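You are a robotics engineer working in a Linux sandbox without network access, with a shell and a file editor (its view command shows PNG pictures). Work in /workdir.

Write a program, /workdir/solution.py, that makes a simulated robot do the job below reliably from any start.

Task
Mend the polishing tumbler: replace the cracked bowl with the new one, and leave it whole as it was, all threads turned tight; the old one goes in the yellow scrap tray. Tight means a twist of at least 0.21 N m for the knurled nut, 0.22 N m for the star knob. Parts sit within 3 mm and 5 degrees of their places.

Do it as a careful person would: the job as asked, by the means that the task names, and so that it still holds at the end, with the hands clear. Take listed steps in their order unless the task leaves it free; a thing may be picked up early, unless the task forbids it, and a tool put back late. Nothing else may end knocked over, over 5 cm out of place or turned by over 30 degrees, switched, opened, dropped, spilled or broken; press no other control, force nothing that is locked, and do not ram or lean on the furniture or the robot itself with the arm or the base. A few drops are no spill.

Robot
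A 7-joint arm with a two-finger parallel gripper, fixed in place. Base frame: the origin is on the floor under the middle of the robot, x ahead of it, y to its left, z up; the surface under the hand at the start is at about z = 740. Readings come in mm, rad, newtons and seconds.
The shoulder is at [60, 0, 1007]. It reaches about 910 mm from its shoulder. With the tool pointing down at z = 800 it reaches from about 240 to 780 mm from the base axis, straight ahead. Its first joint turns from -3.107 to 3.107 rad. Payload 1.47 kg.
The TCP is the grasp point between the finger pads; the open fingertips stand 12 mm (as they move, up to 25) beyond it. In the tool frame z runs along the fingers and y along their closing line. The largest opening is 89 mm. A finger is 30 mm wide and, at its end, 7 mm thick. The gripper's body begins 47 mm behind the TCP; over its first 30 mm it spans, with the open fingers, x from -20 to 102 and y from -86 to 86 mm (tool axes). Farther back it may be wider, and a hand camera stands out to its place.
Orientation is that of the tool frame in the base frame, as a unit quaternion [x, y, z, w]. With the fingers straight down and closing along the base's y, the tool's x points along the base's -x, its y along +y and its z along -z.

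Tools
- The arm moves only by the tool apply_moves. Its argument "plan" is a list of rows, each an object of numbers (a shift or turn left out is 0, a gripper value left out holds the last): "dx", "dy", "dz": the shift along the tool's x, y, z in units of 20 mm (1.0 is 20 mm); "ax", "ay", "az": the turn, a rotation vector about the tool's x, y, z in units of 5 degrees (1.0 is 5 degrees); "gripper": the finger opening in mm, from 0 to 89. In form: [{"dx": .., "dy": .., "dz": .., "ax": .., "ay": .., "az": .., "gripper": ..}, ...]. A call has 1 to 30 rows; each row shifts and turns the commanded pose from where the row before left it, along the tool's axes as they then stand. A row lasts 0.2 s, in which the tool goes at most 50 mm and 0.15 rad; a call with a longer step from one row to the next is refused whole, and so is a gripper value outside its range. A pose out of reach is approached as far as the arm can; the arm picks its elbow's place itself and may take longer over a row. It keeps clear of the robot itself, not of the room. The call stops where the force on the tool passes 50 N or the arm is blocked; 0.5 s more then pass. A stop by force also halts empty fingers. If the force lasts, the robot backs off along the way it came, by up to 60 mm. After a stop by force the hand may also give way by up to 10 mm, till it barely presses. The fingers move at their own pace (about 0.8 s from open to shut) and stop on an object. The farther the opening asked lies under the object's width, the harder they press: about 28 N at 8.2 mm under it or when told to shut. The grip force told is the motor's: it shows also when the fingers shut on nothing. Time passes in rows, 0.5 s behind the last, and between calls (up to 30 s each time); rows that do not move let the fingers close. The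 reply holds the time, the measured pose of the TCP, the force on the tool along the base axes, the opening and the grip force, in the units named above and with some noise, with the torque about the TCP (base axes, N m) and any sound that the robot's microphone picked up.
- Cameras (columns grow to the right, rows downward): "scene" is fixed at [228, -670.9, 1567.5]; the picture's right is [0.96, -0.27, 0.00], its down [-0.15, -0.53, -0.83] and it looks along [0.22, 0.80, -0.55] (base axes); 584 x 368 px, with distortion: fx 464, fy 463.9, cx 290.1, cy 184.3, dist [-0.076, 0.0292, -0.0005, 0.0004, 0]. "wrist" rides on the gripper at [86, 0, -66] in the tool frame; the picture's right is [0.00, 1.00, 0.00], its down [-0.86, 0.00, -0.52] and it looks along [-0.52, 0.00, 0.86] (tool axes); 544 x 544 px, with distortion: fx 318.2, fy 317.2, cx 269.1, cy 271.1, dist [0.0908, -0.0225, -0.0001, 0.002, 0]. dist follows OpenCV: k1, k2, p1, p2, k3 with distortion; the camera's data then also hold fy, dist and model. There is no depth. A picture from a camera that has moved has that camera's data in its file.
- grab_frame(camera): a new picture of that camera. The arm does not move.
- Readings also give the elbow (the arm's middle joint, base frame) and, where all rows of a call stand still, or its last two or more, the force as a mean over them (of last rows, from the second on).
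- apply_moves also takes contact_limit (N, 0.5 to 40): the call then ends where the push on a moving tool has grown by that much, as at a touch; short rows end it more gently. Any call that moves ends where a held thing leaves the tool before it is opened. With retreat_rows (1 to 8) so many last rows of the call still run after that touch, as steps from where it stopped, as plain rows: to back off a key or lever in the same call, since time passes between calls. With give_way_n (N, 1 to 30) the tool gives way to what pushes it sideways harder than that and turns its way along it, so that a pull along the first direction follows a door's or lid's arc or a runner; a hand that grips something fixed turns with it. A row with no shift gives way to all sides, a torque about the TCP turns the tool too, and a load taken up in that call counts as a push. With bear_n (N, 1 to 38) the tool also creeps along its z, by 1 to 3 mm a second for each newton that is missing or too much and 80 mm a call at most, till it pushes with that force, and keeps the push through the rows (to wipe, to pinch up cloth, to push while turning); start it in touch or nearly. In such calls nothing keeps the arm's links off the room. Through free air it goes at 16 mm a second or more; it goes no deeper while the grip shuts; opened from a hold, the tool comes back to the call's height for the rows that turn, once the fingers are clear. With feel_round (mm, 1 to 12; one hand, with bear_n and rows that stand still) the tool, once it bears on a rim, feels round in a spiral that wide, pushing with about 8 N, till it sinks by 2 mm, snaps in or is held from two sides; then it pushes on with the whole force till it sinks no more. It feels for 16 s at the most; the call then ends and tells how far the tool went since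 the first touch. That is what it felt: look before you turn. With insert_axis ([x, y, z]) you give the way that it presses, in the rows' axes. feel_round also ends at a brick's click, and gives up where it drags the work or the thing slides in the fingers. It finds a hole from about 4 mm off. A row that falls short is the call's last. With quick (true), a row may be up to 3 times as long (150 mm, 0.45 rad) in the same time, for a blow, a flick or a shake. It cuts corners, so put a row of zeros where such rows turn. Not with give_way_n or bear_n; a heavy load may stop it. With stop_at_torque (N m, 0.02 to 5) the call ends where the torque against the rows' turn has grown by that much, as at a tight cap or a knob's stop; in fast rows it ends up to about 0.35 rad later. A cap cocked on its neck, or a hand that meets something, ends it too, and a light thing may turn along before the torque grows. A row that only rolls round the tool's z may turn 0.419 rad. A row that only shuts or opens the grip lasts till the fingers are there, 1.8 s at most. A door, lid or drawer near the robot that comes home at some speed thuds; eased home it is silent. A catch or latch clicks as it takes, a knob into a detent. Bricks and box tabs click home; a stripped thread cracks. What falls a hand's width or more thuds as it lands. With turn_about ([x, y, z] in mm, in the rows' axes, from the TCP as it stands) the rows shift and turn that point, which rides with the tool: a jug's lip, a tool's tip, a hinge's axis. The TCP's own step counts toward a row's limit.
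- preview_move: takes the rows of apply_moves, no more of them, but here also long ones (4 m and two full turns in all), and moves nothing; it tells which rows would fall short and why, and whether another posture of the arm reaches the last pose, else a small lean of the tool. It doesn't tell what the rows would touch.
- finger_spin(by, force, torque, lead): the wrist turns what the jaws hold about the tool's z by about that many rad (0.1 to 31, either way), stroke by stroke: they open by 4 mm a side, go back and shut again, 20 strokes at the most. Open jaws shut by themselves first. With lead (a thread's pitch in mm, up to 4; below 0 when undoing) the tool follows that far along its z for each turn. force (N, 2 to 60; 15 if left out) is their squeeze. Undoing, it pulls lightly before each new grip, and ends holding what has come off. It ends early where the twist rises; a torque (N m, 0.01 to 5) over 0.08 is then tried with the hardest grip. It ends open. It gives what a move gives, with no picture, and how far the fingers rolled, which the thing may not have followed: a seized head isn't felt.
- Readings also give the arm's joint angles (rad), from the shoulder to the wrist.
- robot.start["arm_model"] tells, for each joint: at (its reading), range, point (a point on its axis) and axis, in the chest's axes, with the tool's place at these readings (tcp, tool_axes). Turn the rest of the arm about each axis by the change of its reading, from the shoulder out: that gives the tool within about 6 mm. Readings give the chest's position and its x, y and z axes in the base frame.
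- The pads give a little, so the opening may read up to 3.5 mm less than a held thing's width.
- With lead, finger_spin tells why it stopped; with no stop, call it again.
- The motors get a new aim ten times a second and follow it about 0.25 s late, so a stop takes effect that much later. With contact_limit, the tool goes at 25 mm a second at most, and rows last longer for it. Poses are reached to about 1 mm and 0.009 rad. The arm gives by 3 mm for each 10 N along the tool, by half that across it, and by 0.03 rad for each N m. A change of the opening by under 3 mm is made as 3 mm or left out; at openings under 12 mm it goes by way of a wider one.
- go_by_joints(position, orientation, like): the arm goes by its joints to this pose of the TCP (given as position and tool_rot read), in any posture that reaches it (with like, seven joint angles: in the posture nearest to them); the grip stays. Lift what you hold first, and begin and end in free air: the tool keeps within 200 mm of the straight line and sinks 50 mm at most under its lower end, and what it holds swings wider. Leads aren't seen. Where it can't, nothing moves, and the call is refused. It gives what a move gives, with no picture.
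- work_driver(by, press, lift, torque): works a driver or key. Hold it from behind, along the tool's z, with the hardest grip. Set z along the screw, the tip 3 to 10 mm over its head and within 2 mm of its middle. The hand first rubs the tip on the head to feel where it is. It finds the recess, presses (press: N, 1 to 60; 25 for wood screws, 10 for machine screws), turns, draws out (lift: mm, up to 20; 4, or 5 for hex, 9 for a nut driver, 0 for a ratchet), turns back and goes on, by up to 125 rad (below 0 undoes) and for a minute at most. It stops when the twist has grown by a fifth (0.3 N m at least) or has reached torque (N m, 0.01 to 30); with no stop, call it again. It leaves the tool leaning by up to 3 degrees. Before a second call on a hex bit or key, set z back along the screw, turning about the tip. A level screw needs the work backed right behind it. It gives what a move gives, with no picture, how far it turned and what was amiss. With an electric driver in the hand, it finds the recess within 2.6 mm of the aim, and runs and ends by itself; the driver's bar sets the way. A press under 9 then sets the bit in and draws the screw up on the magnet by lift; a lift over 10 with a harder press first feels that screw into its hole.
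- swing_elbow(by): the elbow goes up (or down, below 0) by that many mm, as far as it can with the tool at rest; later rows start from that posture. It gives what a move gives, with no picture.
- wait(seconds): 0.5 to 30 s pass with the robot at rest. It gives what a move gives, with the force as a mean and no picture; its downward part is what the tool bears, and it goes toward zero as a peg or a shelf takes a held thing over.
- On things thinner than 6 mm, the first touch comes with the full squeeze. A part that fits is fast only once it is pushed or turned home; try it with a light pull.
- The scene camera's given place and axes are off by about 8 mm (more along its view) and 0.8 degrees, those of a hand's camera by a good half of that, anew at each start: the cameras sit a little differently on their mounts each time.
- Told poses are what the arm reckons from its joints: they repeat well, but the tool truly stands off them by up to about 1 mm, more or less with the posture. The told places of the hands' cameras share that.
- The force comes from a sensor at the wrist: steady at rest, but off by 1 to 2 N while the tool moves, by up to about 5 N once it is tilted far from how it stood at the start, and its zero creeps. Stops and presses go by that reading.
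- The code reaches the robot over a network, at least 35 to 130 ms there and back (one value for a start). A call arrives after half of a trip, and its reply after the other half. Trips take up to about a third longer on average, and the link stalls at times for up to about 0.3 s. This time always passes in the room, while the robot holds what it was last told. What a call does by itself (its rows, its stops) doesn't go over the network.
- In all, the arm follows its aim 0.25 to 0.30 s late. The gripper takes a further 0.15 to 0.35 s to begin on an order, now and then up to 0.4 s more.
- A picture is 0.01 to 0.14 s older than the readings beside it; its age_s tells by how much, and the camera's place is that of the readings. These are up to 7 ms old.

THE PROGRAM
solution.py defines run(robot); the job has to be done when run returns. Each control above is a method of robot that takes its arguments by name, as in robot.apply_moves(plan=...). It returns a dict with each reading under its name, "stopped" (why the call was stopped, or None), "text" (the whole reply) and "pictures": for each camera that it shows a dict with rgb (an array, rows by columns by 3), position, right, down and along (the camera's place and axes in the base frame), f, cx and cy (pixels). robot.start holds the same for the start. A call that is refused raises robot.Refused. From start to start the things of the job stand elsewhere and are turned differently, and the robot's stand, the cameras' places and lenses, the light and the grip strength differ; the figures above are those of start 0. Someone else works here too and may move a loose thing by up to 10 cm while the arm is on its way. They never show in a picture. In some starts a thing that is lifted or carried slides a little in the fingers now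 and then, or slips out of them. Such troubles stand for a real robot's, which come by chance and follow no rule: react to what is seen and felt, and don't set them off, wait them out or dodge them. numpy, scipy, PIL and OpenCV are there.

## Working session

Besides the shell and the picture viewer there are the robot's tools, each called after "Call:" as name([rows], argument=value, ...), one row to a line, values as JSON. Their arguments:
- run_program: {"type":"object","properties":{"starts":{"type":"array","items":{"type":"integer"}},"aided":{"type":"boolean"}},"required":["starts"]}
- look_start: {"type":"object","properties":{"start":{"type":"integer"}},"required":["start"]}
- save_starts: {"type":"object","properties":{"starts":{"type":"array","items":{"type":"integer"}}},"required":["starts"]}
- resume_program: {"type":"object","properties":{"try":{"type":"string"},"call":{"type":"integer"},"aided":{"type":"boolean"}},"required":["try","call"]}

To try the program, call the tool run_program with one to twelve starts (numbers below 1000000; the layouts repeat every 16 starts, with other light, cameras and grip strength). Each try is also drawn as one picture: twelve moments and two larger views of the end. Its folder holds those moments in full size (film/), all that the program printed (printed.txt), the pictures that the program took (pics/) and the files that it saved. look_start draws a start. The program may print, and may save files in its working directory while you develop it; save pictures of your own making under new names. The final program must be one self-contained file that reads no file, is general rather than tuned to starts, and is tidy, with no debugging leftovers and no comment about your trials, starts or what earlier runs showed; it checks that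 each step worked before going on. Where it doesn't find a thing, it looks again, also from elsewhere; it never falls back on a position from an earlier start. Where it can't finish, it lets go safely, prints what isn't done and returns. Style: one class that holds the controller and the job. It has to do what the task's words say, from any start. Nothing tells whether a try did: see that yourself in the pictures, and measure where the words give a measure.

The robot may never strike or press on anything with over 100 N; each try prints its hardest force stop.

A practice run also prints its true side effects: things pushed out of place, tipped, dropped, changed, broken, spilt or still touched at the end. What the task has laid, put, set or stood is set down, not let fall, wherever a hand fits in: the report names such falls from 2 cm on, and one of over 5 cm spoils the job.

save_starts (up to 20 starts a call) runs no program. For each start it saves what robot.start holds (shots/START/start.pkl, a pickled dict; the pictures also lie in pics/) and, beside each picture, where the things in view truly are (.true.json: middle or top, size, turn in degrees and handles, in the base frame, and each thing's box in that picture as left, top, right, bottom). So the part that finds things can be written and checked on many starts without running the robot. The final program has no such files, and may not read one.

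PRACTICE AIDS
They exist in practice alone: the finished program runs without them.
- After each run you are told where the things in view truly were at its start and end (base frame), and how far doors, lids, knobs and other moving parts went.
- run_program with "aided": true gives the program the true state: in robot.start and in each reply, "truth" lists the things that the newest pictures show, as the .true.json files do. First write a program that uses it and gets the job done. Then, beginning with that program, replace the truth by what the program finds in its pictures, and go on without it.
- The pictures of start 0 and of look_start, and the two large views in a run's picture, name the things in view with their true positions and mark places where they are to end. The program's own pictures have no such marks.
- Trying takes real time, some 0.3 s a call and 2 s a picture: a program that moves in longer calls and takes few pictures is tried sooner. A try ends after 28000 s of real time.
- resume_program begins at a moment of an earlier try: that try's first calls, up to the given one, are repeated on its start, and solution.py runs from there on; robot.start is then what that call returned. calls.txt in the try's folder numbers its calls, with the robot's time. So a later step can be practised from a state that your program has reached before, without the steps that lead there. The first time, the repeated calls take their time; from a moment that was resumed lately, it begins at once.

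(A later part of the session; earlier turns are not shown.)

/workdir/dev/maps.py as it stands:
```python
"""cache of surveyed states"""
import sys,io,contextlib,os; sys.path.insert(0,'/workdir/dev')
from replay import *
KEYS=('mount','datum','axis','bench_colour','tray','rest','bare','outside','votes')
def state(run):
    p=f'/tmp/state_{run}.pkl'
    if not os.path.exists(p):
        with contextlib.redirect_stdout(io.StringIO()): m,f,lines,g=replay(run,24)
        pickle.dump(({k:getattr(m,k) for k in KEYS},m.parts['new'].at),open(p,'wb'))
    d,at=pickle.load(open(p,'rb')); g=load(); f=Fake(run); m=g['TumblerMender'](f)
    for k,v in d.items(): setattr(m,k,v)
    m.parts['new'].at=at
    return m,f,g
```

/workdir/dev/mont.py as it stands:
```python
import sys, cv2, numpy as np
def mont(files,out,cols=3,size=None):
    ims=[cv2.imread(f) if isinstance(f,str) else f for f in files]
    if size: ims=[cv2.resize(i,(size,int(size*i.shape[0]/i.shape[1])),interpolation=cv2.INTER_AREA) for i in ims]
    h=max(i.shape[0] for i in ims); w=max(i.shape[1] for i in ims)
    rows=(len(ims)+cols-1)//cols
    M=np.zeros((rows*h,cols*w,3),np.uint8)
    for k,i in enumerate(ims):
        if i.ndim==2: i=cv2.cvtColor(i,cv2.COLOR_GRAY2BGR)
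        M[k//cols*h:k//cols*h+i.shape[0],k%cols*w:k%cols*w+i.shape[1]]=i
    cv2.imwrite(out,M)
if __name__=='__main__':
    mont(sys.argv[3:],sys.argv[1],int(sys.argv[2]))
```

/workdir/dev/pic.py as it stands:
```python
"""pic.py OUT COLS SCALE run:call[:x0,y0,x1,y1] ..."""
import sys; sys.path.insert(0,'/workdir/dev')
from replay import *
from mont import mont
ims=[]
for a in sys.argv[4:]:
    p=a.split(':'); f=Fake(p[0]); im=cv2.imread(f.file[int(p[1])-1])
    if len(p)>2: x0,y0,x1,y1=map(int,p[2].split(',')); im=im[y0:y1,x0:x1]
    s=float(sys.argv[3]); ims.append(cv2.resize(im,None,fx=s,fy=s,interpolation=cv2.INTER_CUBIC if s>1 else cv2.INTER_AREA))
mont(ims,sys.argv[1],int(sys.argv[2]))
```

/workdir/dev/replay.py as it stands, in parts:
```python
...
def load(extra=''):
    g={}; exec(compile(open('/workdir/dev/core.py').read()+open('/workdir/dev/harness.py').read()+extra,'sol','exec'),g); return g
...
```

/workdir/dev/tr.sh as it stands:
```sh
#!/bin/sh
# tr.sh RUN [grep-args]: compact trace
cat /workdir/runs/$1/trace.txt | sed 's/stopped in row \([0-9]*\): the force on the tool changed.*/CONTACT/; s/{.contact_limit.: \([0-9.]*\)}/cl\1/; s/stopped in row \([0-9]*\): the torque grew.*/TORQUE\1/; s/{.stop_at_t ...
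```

View /tmp/a.png

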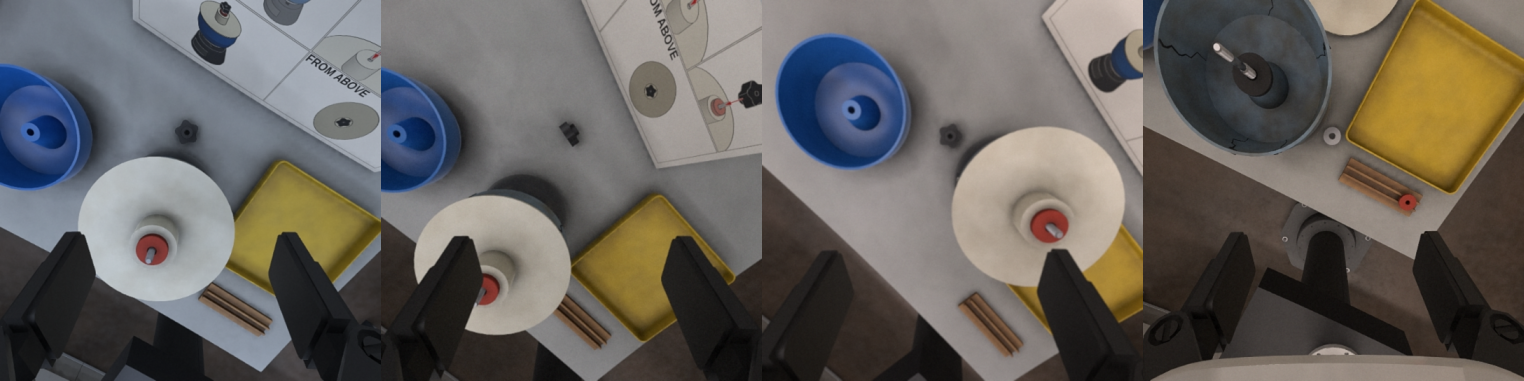

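```bash
cd /workdir/runs; for d in 0{09,1?,20,24,25}_*; do [ -f $d/printed.txt ] || continue; n=$(grep -c "slipped" $d/printed.txt); k=$(grep -c "^DROP" $d/printed.txt); c=$(tail -1 $d/printed.txt); echo "$d slips=$n drops=$k $c $(grep -v '^DROP' $d/printed.txt | grep slipped | sed 's/ slipped.*//; s/the //' | tr '\n' ',' | cut -c1-80)"; done | awk '{ if ($0 !~ /slips=0/ || 1) print }' | grep -v "drops=[1-9]" | cut -c1-140
```

```text
009_start0 slips=0 drops=0 grip 78.2 [508.4, 336.2, 957.9] err [0.3 0.4 0.4] [-0.3 -0.1  0.8] F [0.1, 0.5, 0.1] T [-0.06, 0.01, 0.0] g 46.9 
010_start0 slips=0 drops=0 grip 199.9 [509.0, 336.3, 909.0] err [ 0.1 -0.2 -0.3] [-0.   0.2  0.8] F [-0.1, 0.3, 0.0] T [-0.04, 0.0, 0.01] g 
011_start0 slips=0 drops=0 SETTLE [-0.4 -0.1 -0.1] [-0.4 -0.2 -0.2] [-0.4 -0.1 -0.2] [0.7 0.6 0.1] [-0.3 -0.3  0.4] 
011_start1 slips=0 drops=0 SETTLE [-0.4 -0.1  0.6] [-0.5  0.2 -1. ] [ 0.3 -0.4  0.4] [ 0.5  0.6 -0.2] [-0.4 -0.3  0.4] 
011_start10 slips=0 drops=0 SETTLE [ 0.8 -0.3  0.1] [-0.6  0.1 -0.2] [ 0.3  0.2 -0.2] [ 0.4  0.3 -0.3] [-0.5  0.1 -0.4] 
011_start11 slips=0 drops=0 SETTLE [0.9 0.8 0.6] [ 0.1 -0.5 -0.8] [-0.8  0.4  0.7] [ 0.9  0.3 -0.6] [-0.7  0.2  0.5] 
011_start2 slips=0 drops=0 SETTLE [-0.8  0.5 -0.1] [ 0.6 -0.3  0.2] [-0.2 -0.2 -0.1] [0.3 0.7 0.4] [-0.3 -0.6  0.2] 
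011_start3 slips=0 drops=0 SETTLE [ 0.3 -0.5  0.3] [-0.4  0.3  0.1] [-0.3  0.2  0. ] [-0.3  0.2  0. ] [ 0.2 -0.8  0.1] 
011_start4 slips=0 drops=0 SETTLE [-0.3  0.3 -0.9] [-0.3  0.3 -0.4] [ 0.6 -0.6  0.6] [-0.2  0.4 -0.2] [-0.1  0.3 -0.2] 
011_start5 slips=0 drops=0 SETTLE [-0.2 -0.3  0.6] [-0.2 -0.5  0.1] [-0.1 -0.5  0.1] [-0.4  0.8 -0.8] [ 0.2 -0.3  0.4] 
011_start6 slips=0 drops=0 SETTLE [-0.1 -0.1 -0.4] [-0.2 -0.3 -0.6] [-0.2 -0.4  0.8] [ 0.7  0.4 -0.3] [-0.7  0.6  0. ] 
011_start7 slips=0 drops=0 SETTLE [-0.2 -0.5  0.5] [-0.1 -0.5  0.2] [ 0.6 -0.  -0.6] [-0.1  1.   0.6] [-0.1 -0.6 -0.6] 
011_start8 slips=0 drops=0 SETTLE [-0.4 -0.1  0. ] [-0.4 -0.1  0. ] [-0.4 -0.1  0.1] [-0.4 -0.1  0. ] [ 0.4  0.7 -0.1] 
011_start9 slips=0 drops=0 SETTLE [ 0.3  0.7 -0.4] [ 0.6 -0.4 -0.1] [-0.8  0.3 -0.2] [ 0.8 -0.2 -0.4] [-0.7  0.3  1. ] 
012_start12 slips=0 drops=0 t 40.8 calls 27 
012_start13 slips=0 drops=0 t 40.5 calls 27 
012_start14 slips=0 drops=0 t 38.7 calls 27 
012_start15 slips=0 drops=0 t 35.4 calls 27 
012_start5 slips=0 drops=0 t 56.6 calls 34 
012_start8 slips=0 drops=0 t 36.2 calls 27 
013_start0 slips=0 drops=0 t 679.0 calls 294 
013_start1 slips=0 drops=0 t 411.6 calls 193 
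013_start10 slips=0 drops=0 t 253.4 calls 96 
013_start11 slips=0 drops=0 t 136.6 calls 45 
013_start2 slips=0 drops=0 t 249.8 calls 96 
013_start3 slips=1 drops=0 t 753.4 calls 309 rubber cushion,
013_start4 slips=0 drops=0 t 48.4 calls 20 
013_start5 slips=0 drops=0 t 133.2 calls 45 
013_start6 slips=0 drops=0 t 713.7 calls 294 
013_start7 slips=0 drops=0 t 265.2 calls 97 
013_start8 slips=0 drops=0 t 133.9 calls 45 
013_start9 slips=0 drops=0 t 743.7 calls 319 
014_start16 slips=1 drops=0 t 822.5 calls 413 lid,
014_start17 slips=0 drops=0 t 708.1 calls 316 
014_start18 slips=0 drops=0 t 751.8 calls 321 
014_start19 slips=0 drops=0 t 704.1 calls 314 
014_start20 slips=2 drops=0 t 1334.0 calls 518 steel washer,knurled nut,
014_start21 slips=0 drops=0 t 363.9 calls 160 
014_start23 slips=0 drops=0 t 732.2 calls 325 
014_start24 slips=0 drops=0 t 861.0 calls 411 
014_start26 slips=0 drops=0 t 726.1 calls 318 
014_start27 slips=0 drops=0 t 736.5 calls 324 
014_start29 slips=0 drops=0 t 722.2 calls 313 
014_start30 slips=0 drops=0 t 744.3 calls 349 
015_start0 slips=0 drops=0 t 3.2 calls 1 
016_start0 slips=0 drops=0 t 536.7 calls 314 
017_start0 slips=0 drops=0 t 9.1 calls 7 
018_start0 slips=1 drops=0 t 980.1 calls 554 star knob,
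018_start5 slips=0 drops=0 t 658.7 calls 345 
019_start0 slips=0 drops=0 t 537.0 calls 274 
019_start6 slips=0 drops=0 t 318.0 calls 141 
020_start32 slips=1 drops=0 t 741.2 calls 332 steel washer,
020_start33 slips=0 drops=0 t 739.5 calls 315 
020_start34 slips=1 drops=0 t 567.8 calls 289 steel washer,
020_start35 slips=0 drops=0 t 798.2 calls 356 
020_start36 slips=1 drops=0 t 251.3 calls 146 fibre washer,
020_start37 slips=0 drops=0 t 742.5 calls 315 
020_start38 slips=0 drops=0 t 727.0 calls 321 
020_start39 slips=0 drops=0 t 39.0 calls 26 
020_start40 slips=0 drops=0 t 725.6 calls 315 
020_start41 slips=0 drops=0 t 725.1 calls 313 
020_start42 slips=1 drops=0 t 784.8 calls 337 cracked bowl,
020_start43 slips=1 drops=0 t 761.5 calls 334 lid,
024_start35 slips=0 drops=0 t 610.3 calls 332 
024_start36 slips=0 drops=0 t 441.3 calls 218 
024_start39 slips=0 drops=0 t 1167.7 calls 683 
024_start40 slips=0 drops=0 t 555.4 calls 306 
```

```bash
cd /workdir/dev; ./tr.sh 025_start51 200 | grep -B9 -A1 '!! pick_up' | head -14; ./tr.sh 025_start51 200 | grep -A42 '== transfer (nut,lay' | tail -14;  ./tr.sh 025_start54 150 | grep -B4 'cushion was missed' | head -5; ./tr.sh 025_start51 150 | tail -20 | grep -v apply;  python3 pic.py /tmp/a.png 4 1.5 025_start51:247:140,200,400,460 025_start54:214:140,200,400,460 025_start54:252:140,200,400,460 025_start51:285:140,140,400,400
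```

```text
 choose (nut,[606.0,330.0,740.0],(([0.0,0.0,-26.5],0.00)),(-2.10,-1.95,-1. -> {score=41.00 foot=[606.0,330.0,740.0] point=[606.0,330.0,766.5] room=21.01 roll=0.00 tilt=0.00 offset=[0.0,0.0,-26.5]} 
  #246 apply11  t514.6 p[607.1,330.4,848.2] F[-0.3,-0.2,0.0] Tz0.02 g40.5 j7 -0.374  
  #247 pic
 spot (view,nut,[606.0,330.0,740.0],30) -> {foot=[607.65,331.41,740.0] score=0.87} 
  #248 apply1  t516.4 p[607.4,330.9,846.0] F[0.0,-0.1,0.1] Tz0.03 g40.5 j7 -0.374  
  #249 go_by0  t517.2 p[607.3,331.1,845.0] F[-0.2,0.0,0.5] Tz0.03 g40.5 j7 -0.374  
  #250 apply2 cl4.0 t520.9 p[607.7,331.0,767.1] F[0.0,-0.2,0.5] Tz0.03 g40.5 j7 -0.415  
  #251 apply1  t522.3 p[607.5,331.0,767.0] F[-0.3,-0.2,0.5] Tz0.03 g0.0 j7 -0.415  
  #252 apply1  t523.7 p[607.5,331.0,767.0] F[0.0,-0.3,0.3] Tz0.02 g38.8 j7 -0.415  
!! pick_up: LookupError('the knurled nut was missed')
  #253 apply1  t524.5 p[607.5,331.0,767.0] F[-0.3,-0.4,0.4] Tz0.03 g38.8 j7 -0.415  
 spot (view,new,[346.59,557.39,740.0],130) -> None 
 bowl_was_moved (view) -> False 
 spot (view,nut,[606.3,330.1,820.24],10) -> {foot=[605.28,328.53,820.24] score=0.86} 
 weigh_up (nut,view) -> None offset [-1.68,-0.81,-26.5]
  #104 apply1  t254.3 p[607.4,331.3,837.6] F[0.0,0.1,0.0] Tz0.01 g27.2 j7 0.01  
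  #105 apply2 cl4.0 t257.1 p[607.0,331.4,782.2] F[-0.1,-0.3,0.0] Tz0.02 g27.2 j7 0.014  
  #106 apply1 cl3.0 t258.8 p[607.0,331.7,766.0] F[-0.3,-0.2,0.4] Tz0.02 g27.2 j7 0.014 CONTACT
 feel (756.50) -> True err [-0.02,0.13,0.0]
  #107 apply2  t260.0 p[607.0,331.6,765.9] F[0.0,0.1,0.3] Tz0.02 g39.1 j7 0.014  
  #108 apply2  t261.0 p[607.3,331.4,811.1] F[0.0,0.3,0.0] Tz0.0 g39.1 j7 0.014  
== transfer (steel,lay_aside)
  #109 apply1  t261.8 p[607.3,331.6,810.7] F[-0.3,0.0,-0.1] Tz0.01 g39.1 j7 0.014  
  #110 apply13  t265.1 p[368.1,364.1,996.6] F[0.0,0.0,0.4] Tz0.01 g39.1 j7 0.0  
  #111 pic
  #216 go_by0  t447.6 p[378.3,248.4,846.1] F[-0.1,0.0,0.3] Tz0.0 g48.1 j7 1.168  
  #217 apply2 cl4.0 t451.6 p[378.8,248.3,769.2] F[-1.3,0.1,5.9] Tz0.0 g48.1 j7 1.433 CONTACT
  #218 apply1  t453.1 p[379.7,249.2,773.3] F[-0.8,-0.1,1.5] Tz0.0 g28.4 j7 1.422 stopped in row 1: the force on the tool passed its limit at  
  #219 apply1  t454.1 p[379.7,249.2,773.4] F[-0.2,0.1,0.2] Tz0.0 g47.2 j7 1.422  
!! pick_up: LookupError('the rubber cushion was missed')
  #350 pic
  #352 pic
  #354 pic
 spot (view,nut,[490.9,422.0,740.0],600) -> None 
 spot (view,nut,[490.9,422.0,740.0],600) -> {foot=[425.59,176.81,740.0] score=0.31} 
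 spot (view,nut,[490.9,422.0,740.0],600) -> None 
 patch (view,nut,[490.9,422.0,740.0],600) -> None 
 patch (view,nut,[490.9,422.0,740.0],600) -> None 
 patch (view,nut,[490.9,422.0,740.0],600) -> None 
  #357 pic
 spot (view,nut,[425.59,176.81,744.0],25) -> None 
 patch (view,nut,[425.59,176.81,744.0],25) -> None 
 feel (1046.00,8.00) -> False err [-0.4,-0.1,0.14]Traceback (most recent call last):
  File "/workdir/dev/pic.py", line 7, in <module>
    p=a.split(':'); f=Fake(p[0]); im=cv2.imread(f.file[int(p[1])-1])
                                                ~~~~~~^^^^^^^^^^^^^
KeyError: 284
```

```bash
cd /workdir/dev; ./tr.sh 025_start51 150 | grep -A16 '!! pick_up' | grep -v apply | head -9; ./tr.sh 025_start51 150 | grep -A18 '!! put_on' | grep -v apply | tail -9;  python3 - <<'E'
import pickle
d=pickle.load(open('/workdir/runs/025_start54/calls.pkl','rb'))
print(d['calls'][217][2]['stopped'])
E
python3 pic.py /tmp/a.png 4 1.5 025_start54:214:140,200,400,460 025_start54:252:140,200,400,460 025_start54:211:140,140,400,400 025_start51:280:140,140,400,400 2>&1 | tail -1; grep -n "#2[0-9][0-9] pic" ../runs/025_start54/trace.txt | head -5 | tr '\n' ' ';  grep -n "#2[7-9][0-9] pic" ../runs/025_start51/trace.txt | head -5 | tr '\n' ' '
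```

```text
!! pick_up: LookupError('the knurled nut was missed')
  #256 pic
 spot (view,new,[368.91,364.34,825.0],120) -> {foot=[368.93,364.05,825.0] score=0.54} 
 spot (view,nut,[368.91,364.34,884.0],5) -> None 
  #259 pic
 spot (view,nut,[607.65,331.41,740.0],150) -> {foot=[686.58,284.66,740.0] score=0.94} 
 patch (view,nut,[607.65,331.41,740.0],150) -> {foot=[686.25,284.94,740.0] score=0.81 heading=None} 
  #262 pic
 spot (view,nut,[686.58,284.66,740.0],25) -> {foot=[686.32,284.43,740.0] score=0.95} 
  #276 pic
 spot (view,new,[368.91,364.34,825.0],120) -> {foot=[369.08,364.29,825.0] score=0.53} 
 spot (view,nut,[368.91,364.34,884.0],5) -> None 
  #279 pic
 spot (view,nut,[490.9,422.0,740.0],150) -> None 
 patch (view,nut,[490.9,422.0,740.0],150) -> None 
  #282 pic
  #284 pic
  #286 pic
stopped in row 1: the force on the tool passed its limit at 50 N (the readings are from after the stop); the commanded pose is now the measured one
KeyError: 210
327:  #204 pic 332:  #207 pic 337:  #210 pic 345:  #214 pic 356:  #223 pic 436:  #276 pic 441:  #279 pic 446:  #282 pic 448:  #284 pic 450:  #286 pic 
```

```bash
cd /workdir/dev; python3 pic.py /tmp/a.png 4 1.4 025_start54:210:140,140,400,400 025_start54:214:140,200,400,460 025_start54:252:140,200,400,460 025_start51:279:140,140,400,400
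```

```text
(no output)
```

View /tmp/a.png

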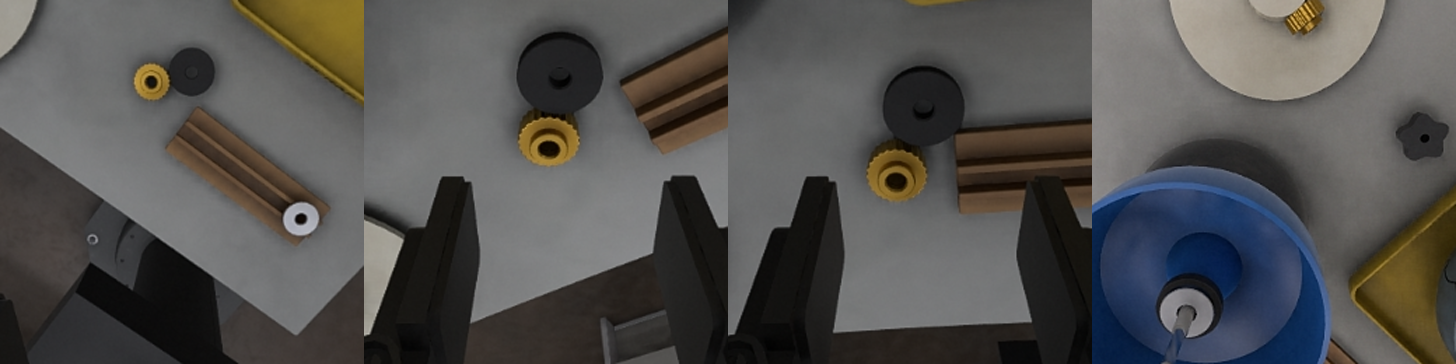

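```bash
cd /workdir/dev; for d in ../runs/020_* ../runs/025_*; do r=$(basename $d); ./tr.sh $r 260 | grep -A30 '== transfer (new' | grep 'choose (new\|weigh_up (new' | sed 's/.*room=/room=/' | tr '\n' ' ' | cut -c1-200; echo; done | grep . | sort -k3 | cut -c1-150; for r in 49 56 63; do grep -n "!!\| pic" ../runs/025_start$r/trace.txt | tail -42 | grep -A2 '!!' | tail -3 | tr '\n' ' '; echo; done; cat truth.py | head -20; sed -n 1,30p berths.py
```

```text
 choose (new,[484.11,740.61,740.0],(([0.0,73.0,-76.0],0.00),([0.0,-73.0, -> {score=-0.86 foot=[484.11,740.61,740.0] point=[411.13,729.25,820.23] roll=
 choose (new,[439.8,677.38,740.0],(([0.0,73.0,-76.0],0.00),([0.0,-73.0,- -> {score=21.42 foot=[439.8,677.38,740.0] point=[392.15,622.08,816.0] roll=-1
 choose (new,[422.83,629.76,740.0],(([0.0,73.0,-76.0],0.00),([0.0,-73.0, -> {score=22.70 foot=[422.83,629.76,740.0] point=[350.41,638.98,816.0] roll=-
 choose (new,[347.65,555.51,740.0],(([0.0,73.0,-76.0],0.00),([0.0,-73.0, -> {score=23.00 foot=[347.65,555.51,740.0] point=[279.35,581.28,816.0] roll=0
 choose (new,[444.42,569.38,740.0],(([0.0,73.0,-76.0],0.00),([0.0,-73.0, -> {score=23.00 foot=[444.42,569.38,740.0] point=[379.92,603.57,816.0] roll=0
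 choose (new,[475.58,545.36,740.0],(([0.0,73.0,-76.0],0.00),([0.0,-73.0, -> {score=23.00 foot=[475.58,545.36,740.0] point=[528.61,495.19,816.0] roll=0
 choose (new,[488.5,539.71,740.0],(([0.0,73.0,-76.0],0.00),([0.0,-73.0,- -> {score=23.00 foot=[488.5,539.71,740.0] point=[426.84,578.79,816.0] roll=0.
 choose (new,[508.27,531.49,740.0],(([0.0,73.0,-76.0],0.00),([0.0,-73.0, -> {score=23.00 foot=[508.27,531.49,740.0] point=[558.82,478.83,816.0] roll=0
 choose (new,[451.36,722.59,740.0],(([0.0,73.0,-76.0],0.00),([0.0,-73.0, -> {score=6.69 foot=[451.36,722.59,740.0] point=[380.83,702.06,819.68] roll=-
 choose (new,[502.48,685.57,740.0],(([0.0,73.0,-76.0],0.00),([0.0,-73.0, -> {score=6.99 foot=[502.48,685.57,740.0] point=[537.89,621.21,819.68] roll=0
room=55.54 roll=0.00 tilt=0.00 offset=[0.0,-73.0,-76.0]}   weigh_up (new,view) -> None offset [-0.18,-72.74,-77.38] 
room=29.21 roll=0.00 tilt=0.00 offset=[0.0,-73.0,-76.0]}   weigh_up (new,view) -> None offset [-0.67,-72.25,-74.85] 
room=30.00 roll=-1.20 tilt=0.00 offset=[0.0,-73.0,-76.0]}   weigh_up (new,view) -> None offset [-0.79,-71.99,-76.67] 
room=27.29 roll=0.00 tilt=0.00 offset=[0.0,73.0,-76.0]}   weigh_up (new,view) -> None offset [-0.2,72.73,-77.06] 
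room=22.80 roll=0.15 tilt=0.00 offset=[0.0,73.0,-76.0]}   weigh_up (new,view) -> None offset [-0.26,72.69,-76.59] 
room=36.96 roll=0.00 tilt=0.00 offset=[0.0,73.0,-76.0]}   weigh_up (new,view) -> None offset [-0.57,72.37,-73.42] 
room=21.00 roll=0.00 tilt=0.00 offset=[0.0,73.0,-76.0]}   weigh_up (new,view) -> None offset [0.58,73.65,-77.97] 
room=23.00 roll=0.00 tilt=0.00 offset=[0.0,73.0,-76.0]}  room=22.00 roll=0.00 tilt=0.00 offset=[0.0,73.0,-76.0]}  
353:!! put_on: LookupError('the rubber cushion slipped from the fingers') 357:  #228 pic 362:  #231 pic 
582:!! pick_up: LookupError('the knurled nut is not where it was') 586:  #365 pic 591:  #368 pic 
593:!! pick_up: LookupError('the knurled nut is not where it was') 597:  #371 pic 602:  #374 pic 
import pickle,sys
run,name,a,b=sys.argv[1:5]
d=pickle.load(open(f'/workdir/runs/{run}/calls.pkl','rb')); last=None
for n in range(int(a),int(b)+1):
    r=d['calls'][n-1][2]
    if isinstance(r,str): continue
    for t in r.get('truth') or []:
        if name in t['name'] and 'centre' in t and (t['centre'],t['tilt'])!=last: last=(t['centre'],t['tilt']); print(n,d['calls'][n-1][0][:5],r.get('position'),t['centre'],t['yaw'],t['tilt'],t['foot_top_z'])
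from maps import *
import time
from multiprocessing import Pool
def one(run):
    m,f,g=state(run)
    if m.bare is None: return run+' no map',None
    out=[]; t=time.process_time()
    m.parts['old'].booked=m.tray.centre; lid=m.parts['lid']; lid.booked=m.choose_berth(lid,m.grasps(lid,g['LID_TILTS'])).foot
    inland=m.distances(m.outside); marks=[]
    for k in g['STACK']:
        p=m.parts[k]; b=m.choose_berth(p,m.grasps(p,g['LID_TILTS'] if k=='lid' else [0.26 if k=='cushion' else 0.0])); p.at=b.foot; p.on_stud=False; p.booked=None
        out.append(f'{k[:3]} e{m.read(inland,b.foot):.0f} d{np.linalg.norm(b.foot[:2]-m.axis):.0f}'+(f' t{b.tilt}' if k=='lid' else '')); marks.append((k[0],b.foot))
    t=time.process_time()-t
    o=m.parts['old']; o.on_stud=False; o.at=np.append(m.tray.centre,744); b=m.choose(o,o.at,m.grasps(o,[0.0])[:1]); out.append(f'old{b.score:.0f}')
    o=m.parts['new']; b=m.choose(o,o.at,m.grasps(o,np.radians((0, 10, 20, 28, 35, 42)))); out.append(f'new{b.score:.0f}/{b.tilt:.2f}')
    top=m.heights(None,740.)
    im=np.zeros(top.shape+(3,),np.uint8); im[m.bare]=(200,200,200); im[m.outside]=(90,40,40); im[~m.bare&~m.outside]=(40,40,120); im[m.bare&(top>740)]=(0,160,0)
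    im=np.ascontiguousarray(im[330+60:330+260,330-30:330+310][::-1,::-1])
    for k,p in marks: cv2.putText(im,k,(int(310-p[1]/3)-4,int(260-(p[0]-60)/3)+4),0,.45,(0,0,0),1)
    for k in ('new',)+g['STACK'][::-1]:
        p=m.parts[k]
        if k!='new':
            b=m.choose(p,p.at,m.grasps(p,np.radians((0,10,20,28,35,42) if p.big else (0,)))); out.append('-' if b is None else f'{b.score:.0f}')
        p.on_stud=True
    return run[4:]+' '+' | '.join(out)+f' {t:.0f}s',im
runs=[f'020_start{k}' for k in range(32,44)]+['014_start29','014_start30']
with Pool(4) as p: res=p.map(one,runs)
for r in res: print(r[0])
ims=[r[1] for r in res if r[1] is not None]; ims+=[ims[0]*0]*(-len(ims)%4)
cv2.imwrite('/tmp/a.png',np.vstack([np.hstack(ims[i:i+4]) for i in range(0,len(ims),4)]))
```

```bash
cd /workdir/dev; ./tr.sh 025_start56 150 | sed -n '578,606p' | grep -v apply; python3 pic.py /tmp/a.png 4 1.2 025_start49:228:110,40,430,360 025_start56:365:110,40,430,360 025_start63:371:110,40,430,360 025_start63:374:110,100,430,420
```

```text
  #361 pic
 spot (view,nut,[628.27,171.73,744.0],30) -> None 
!! pick_up: LookupError('the knurled nut is not where it was')
  #365 pic
 spot (view,new,[422.26,301.9,825.0],120) -> {foot=[420.95,301.51,825.0] score=0.51} 
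 spot (view,nut,[422.26,301.9,884.0],5) -> None 
  #368 pic
 spot (view,nut,[628.27,171.73,740.0],150) -> None 
 patch (view,nut,[628.27,171.73,740.0],150) -> None 
  #371 pic
  #373 pic
  #375 pic
 spot (view,nut,[628.27,171.73,740.0],600) -> {foot=[623.76,177.17,740.0] score=0.36} 
 spot (view,nut,[628.27,171.73,740.0],600) -> {foot=[592.62,174.98,740.0] score=0.36} 
 spot (view,nut,[628.27,171.73,740.0],600) -> {foot=[620.72,172.68,740.0] score=0.34} 
 patch (view,nut,[628.27,171.73,740.0],600) -> None 
 patch (view,nut,[628.27,171.73,740.0],600) -> None 
 patch (view,nut,[628.27,171.73,740.0],600) -> None 
```

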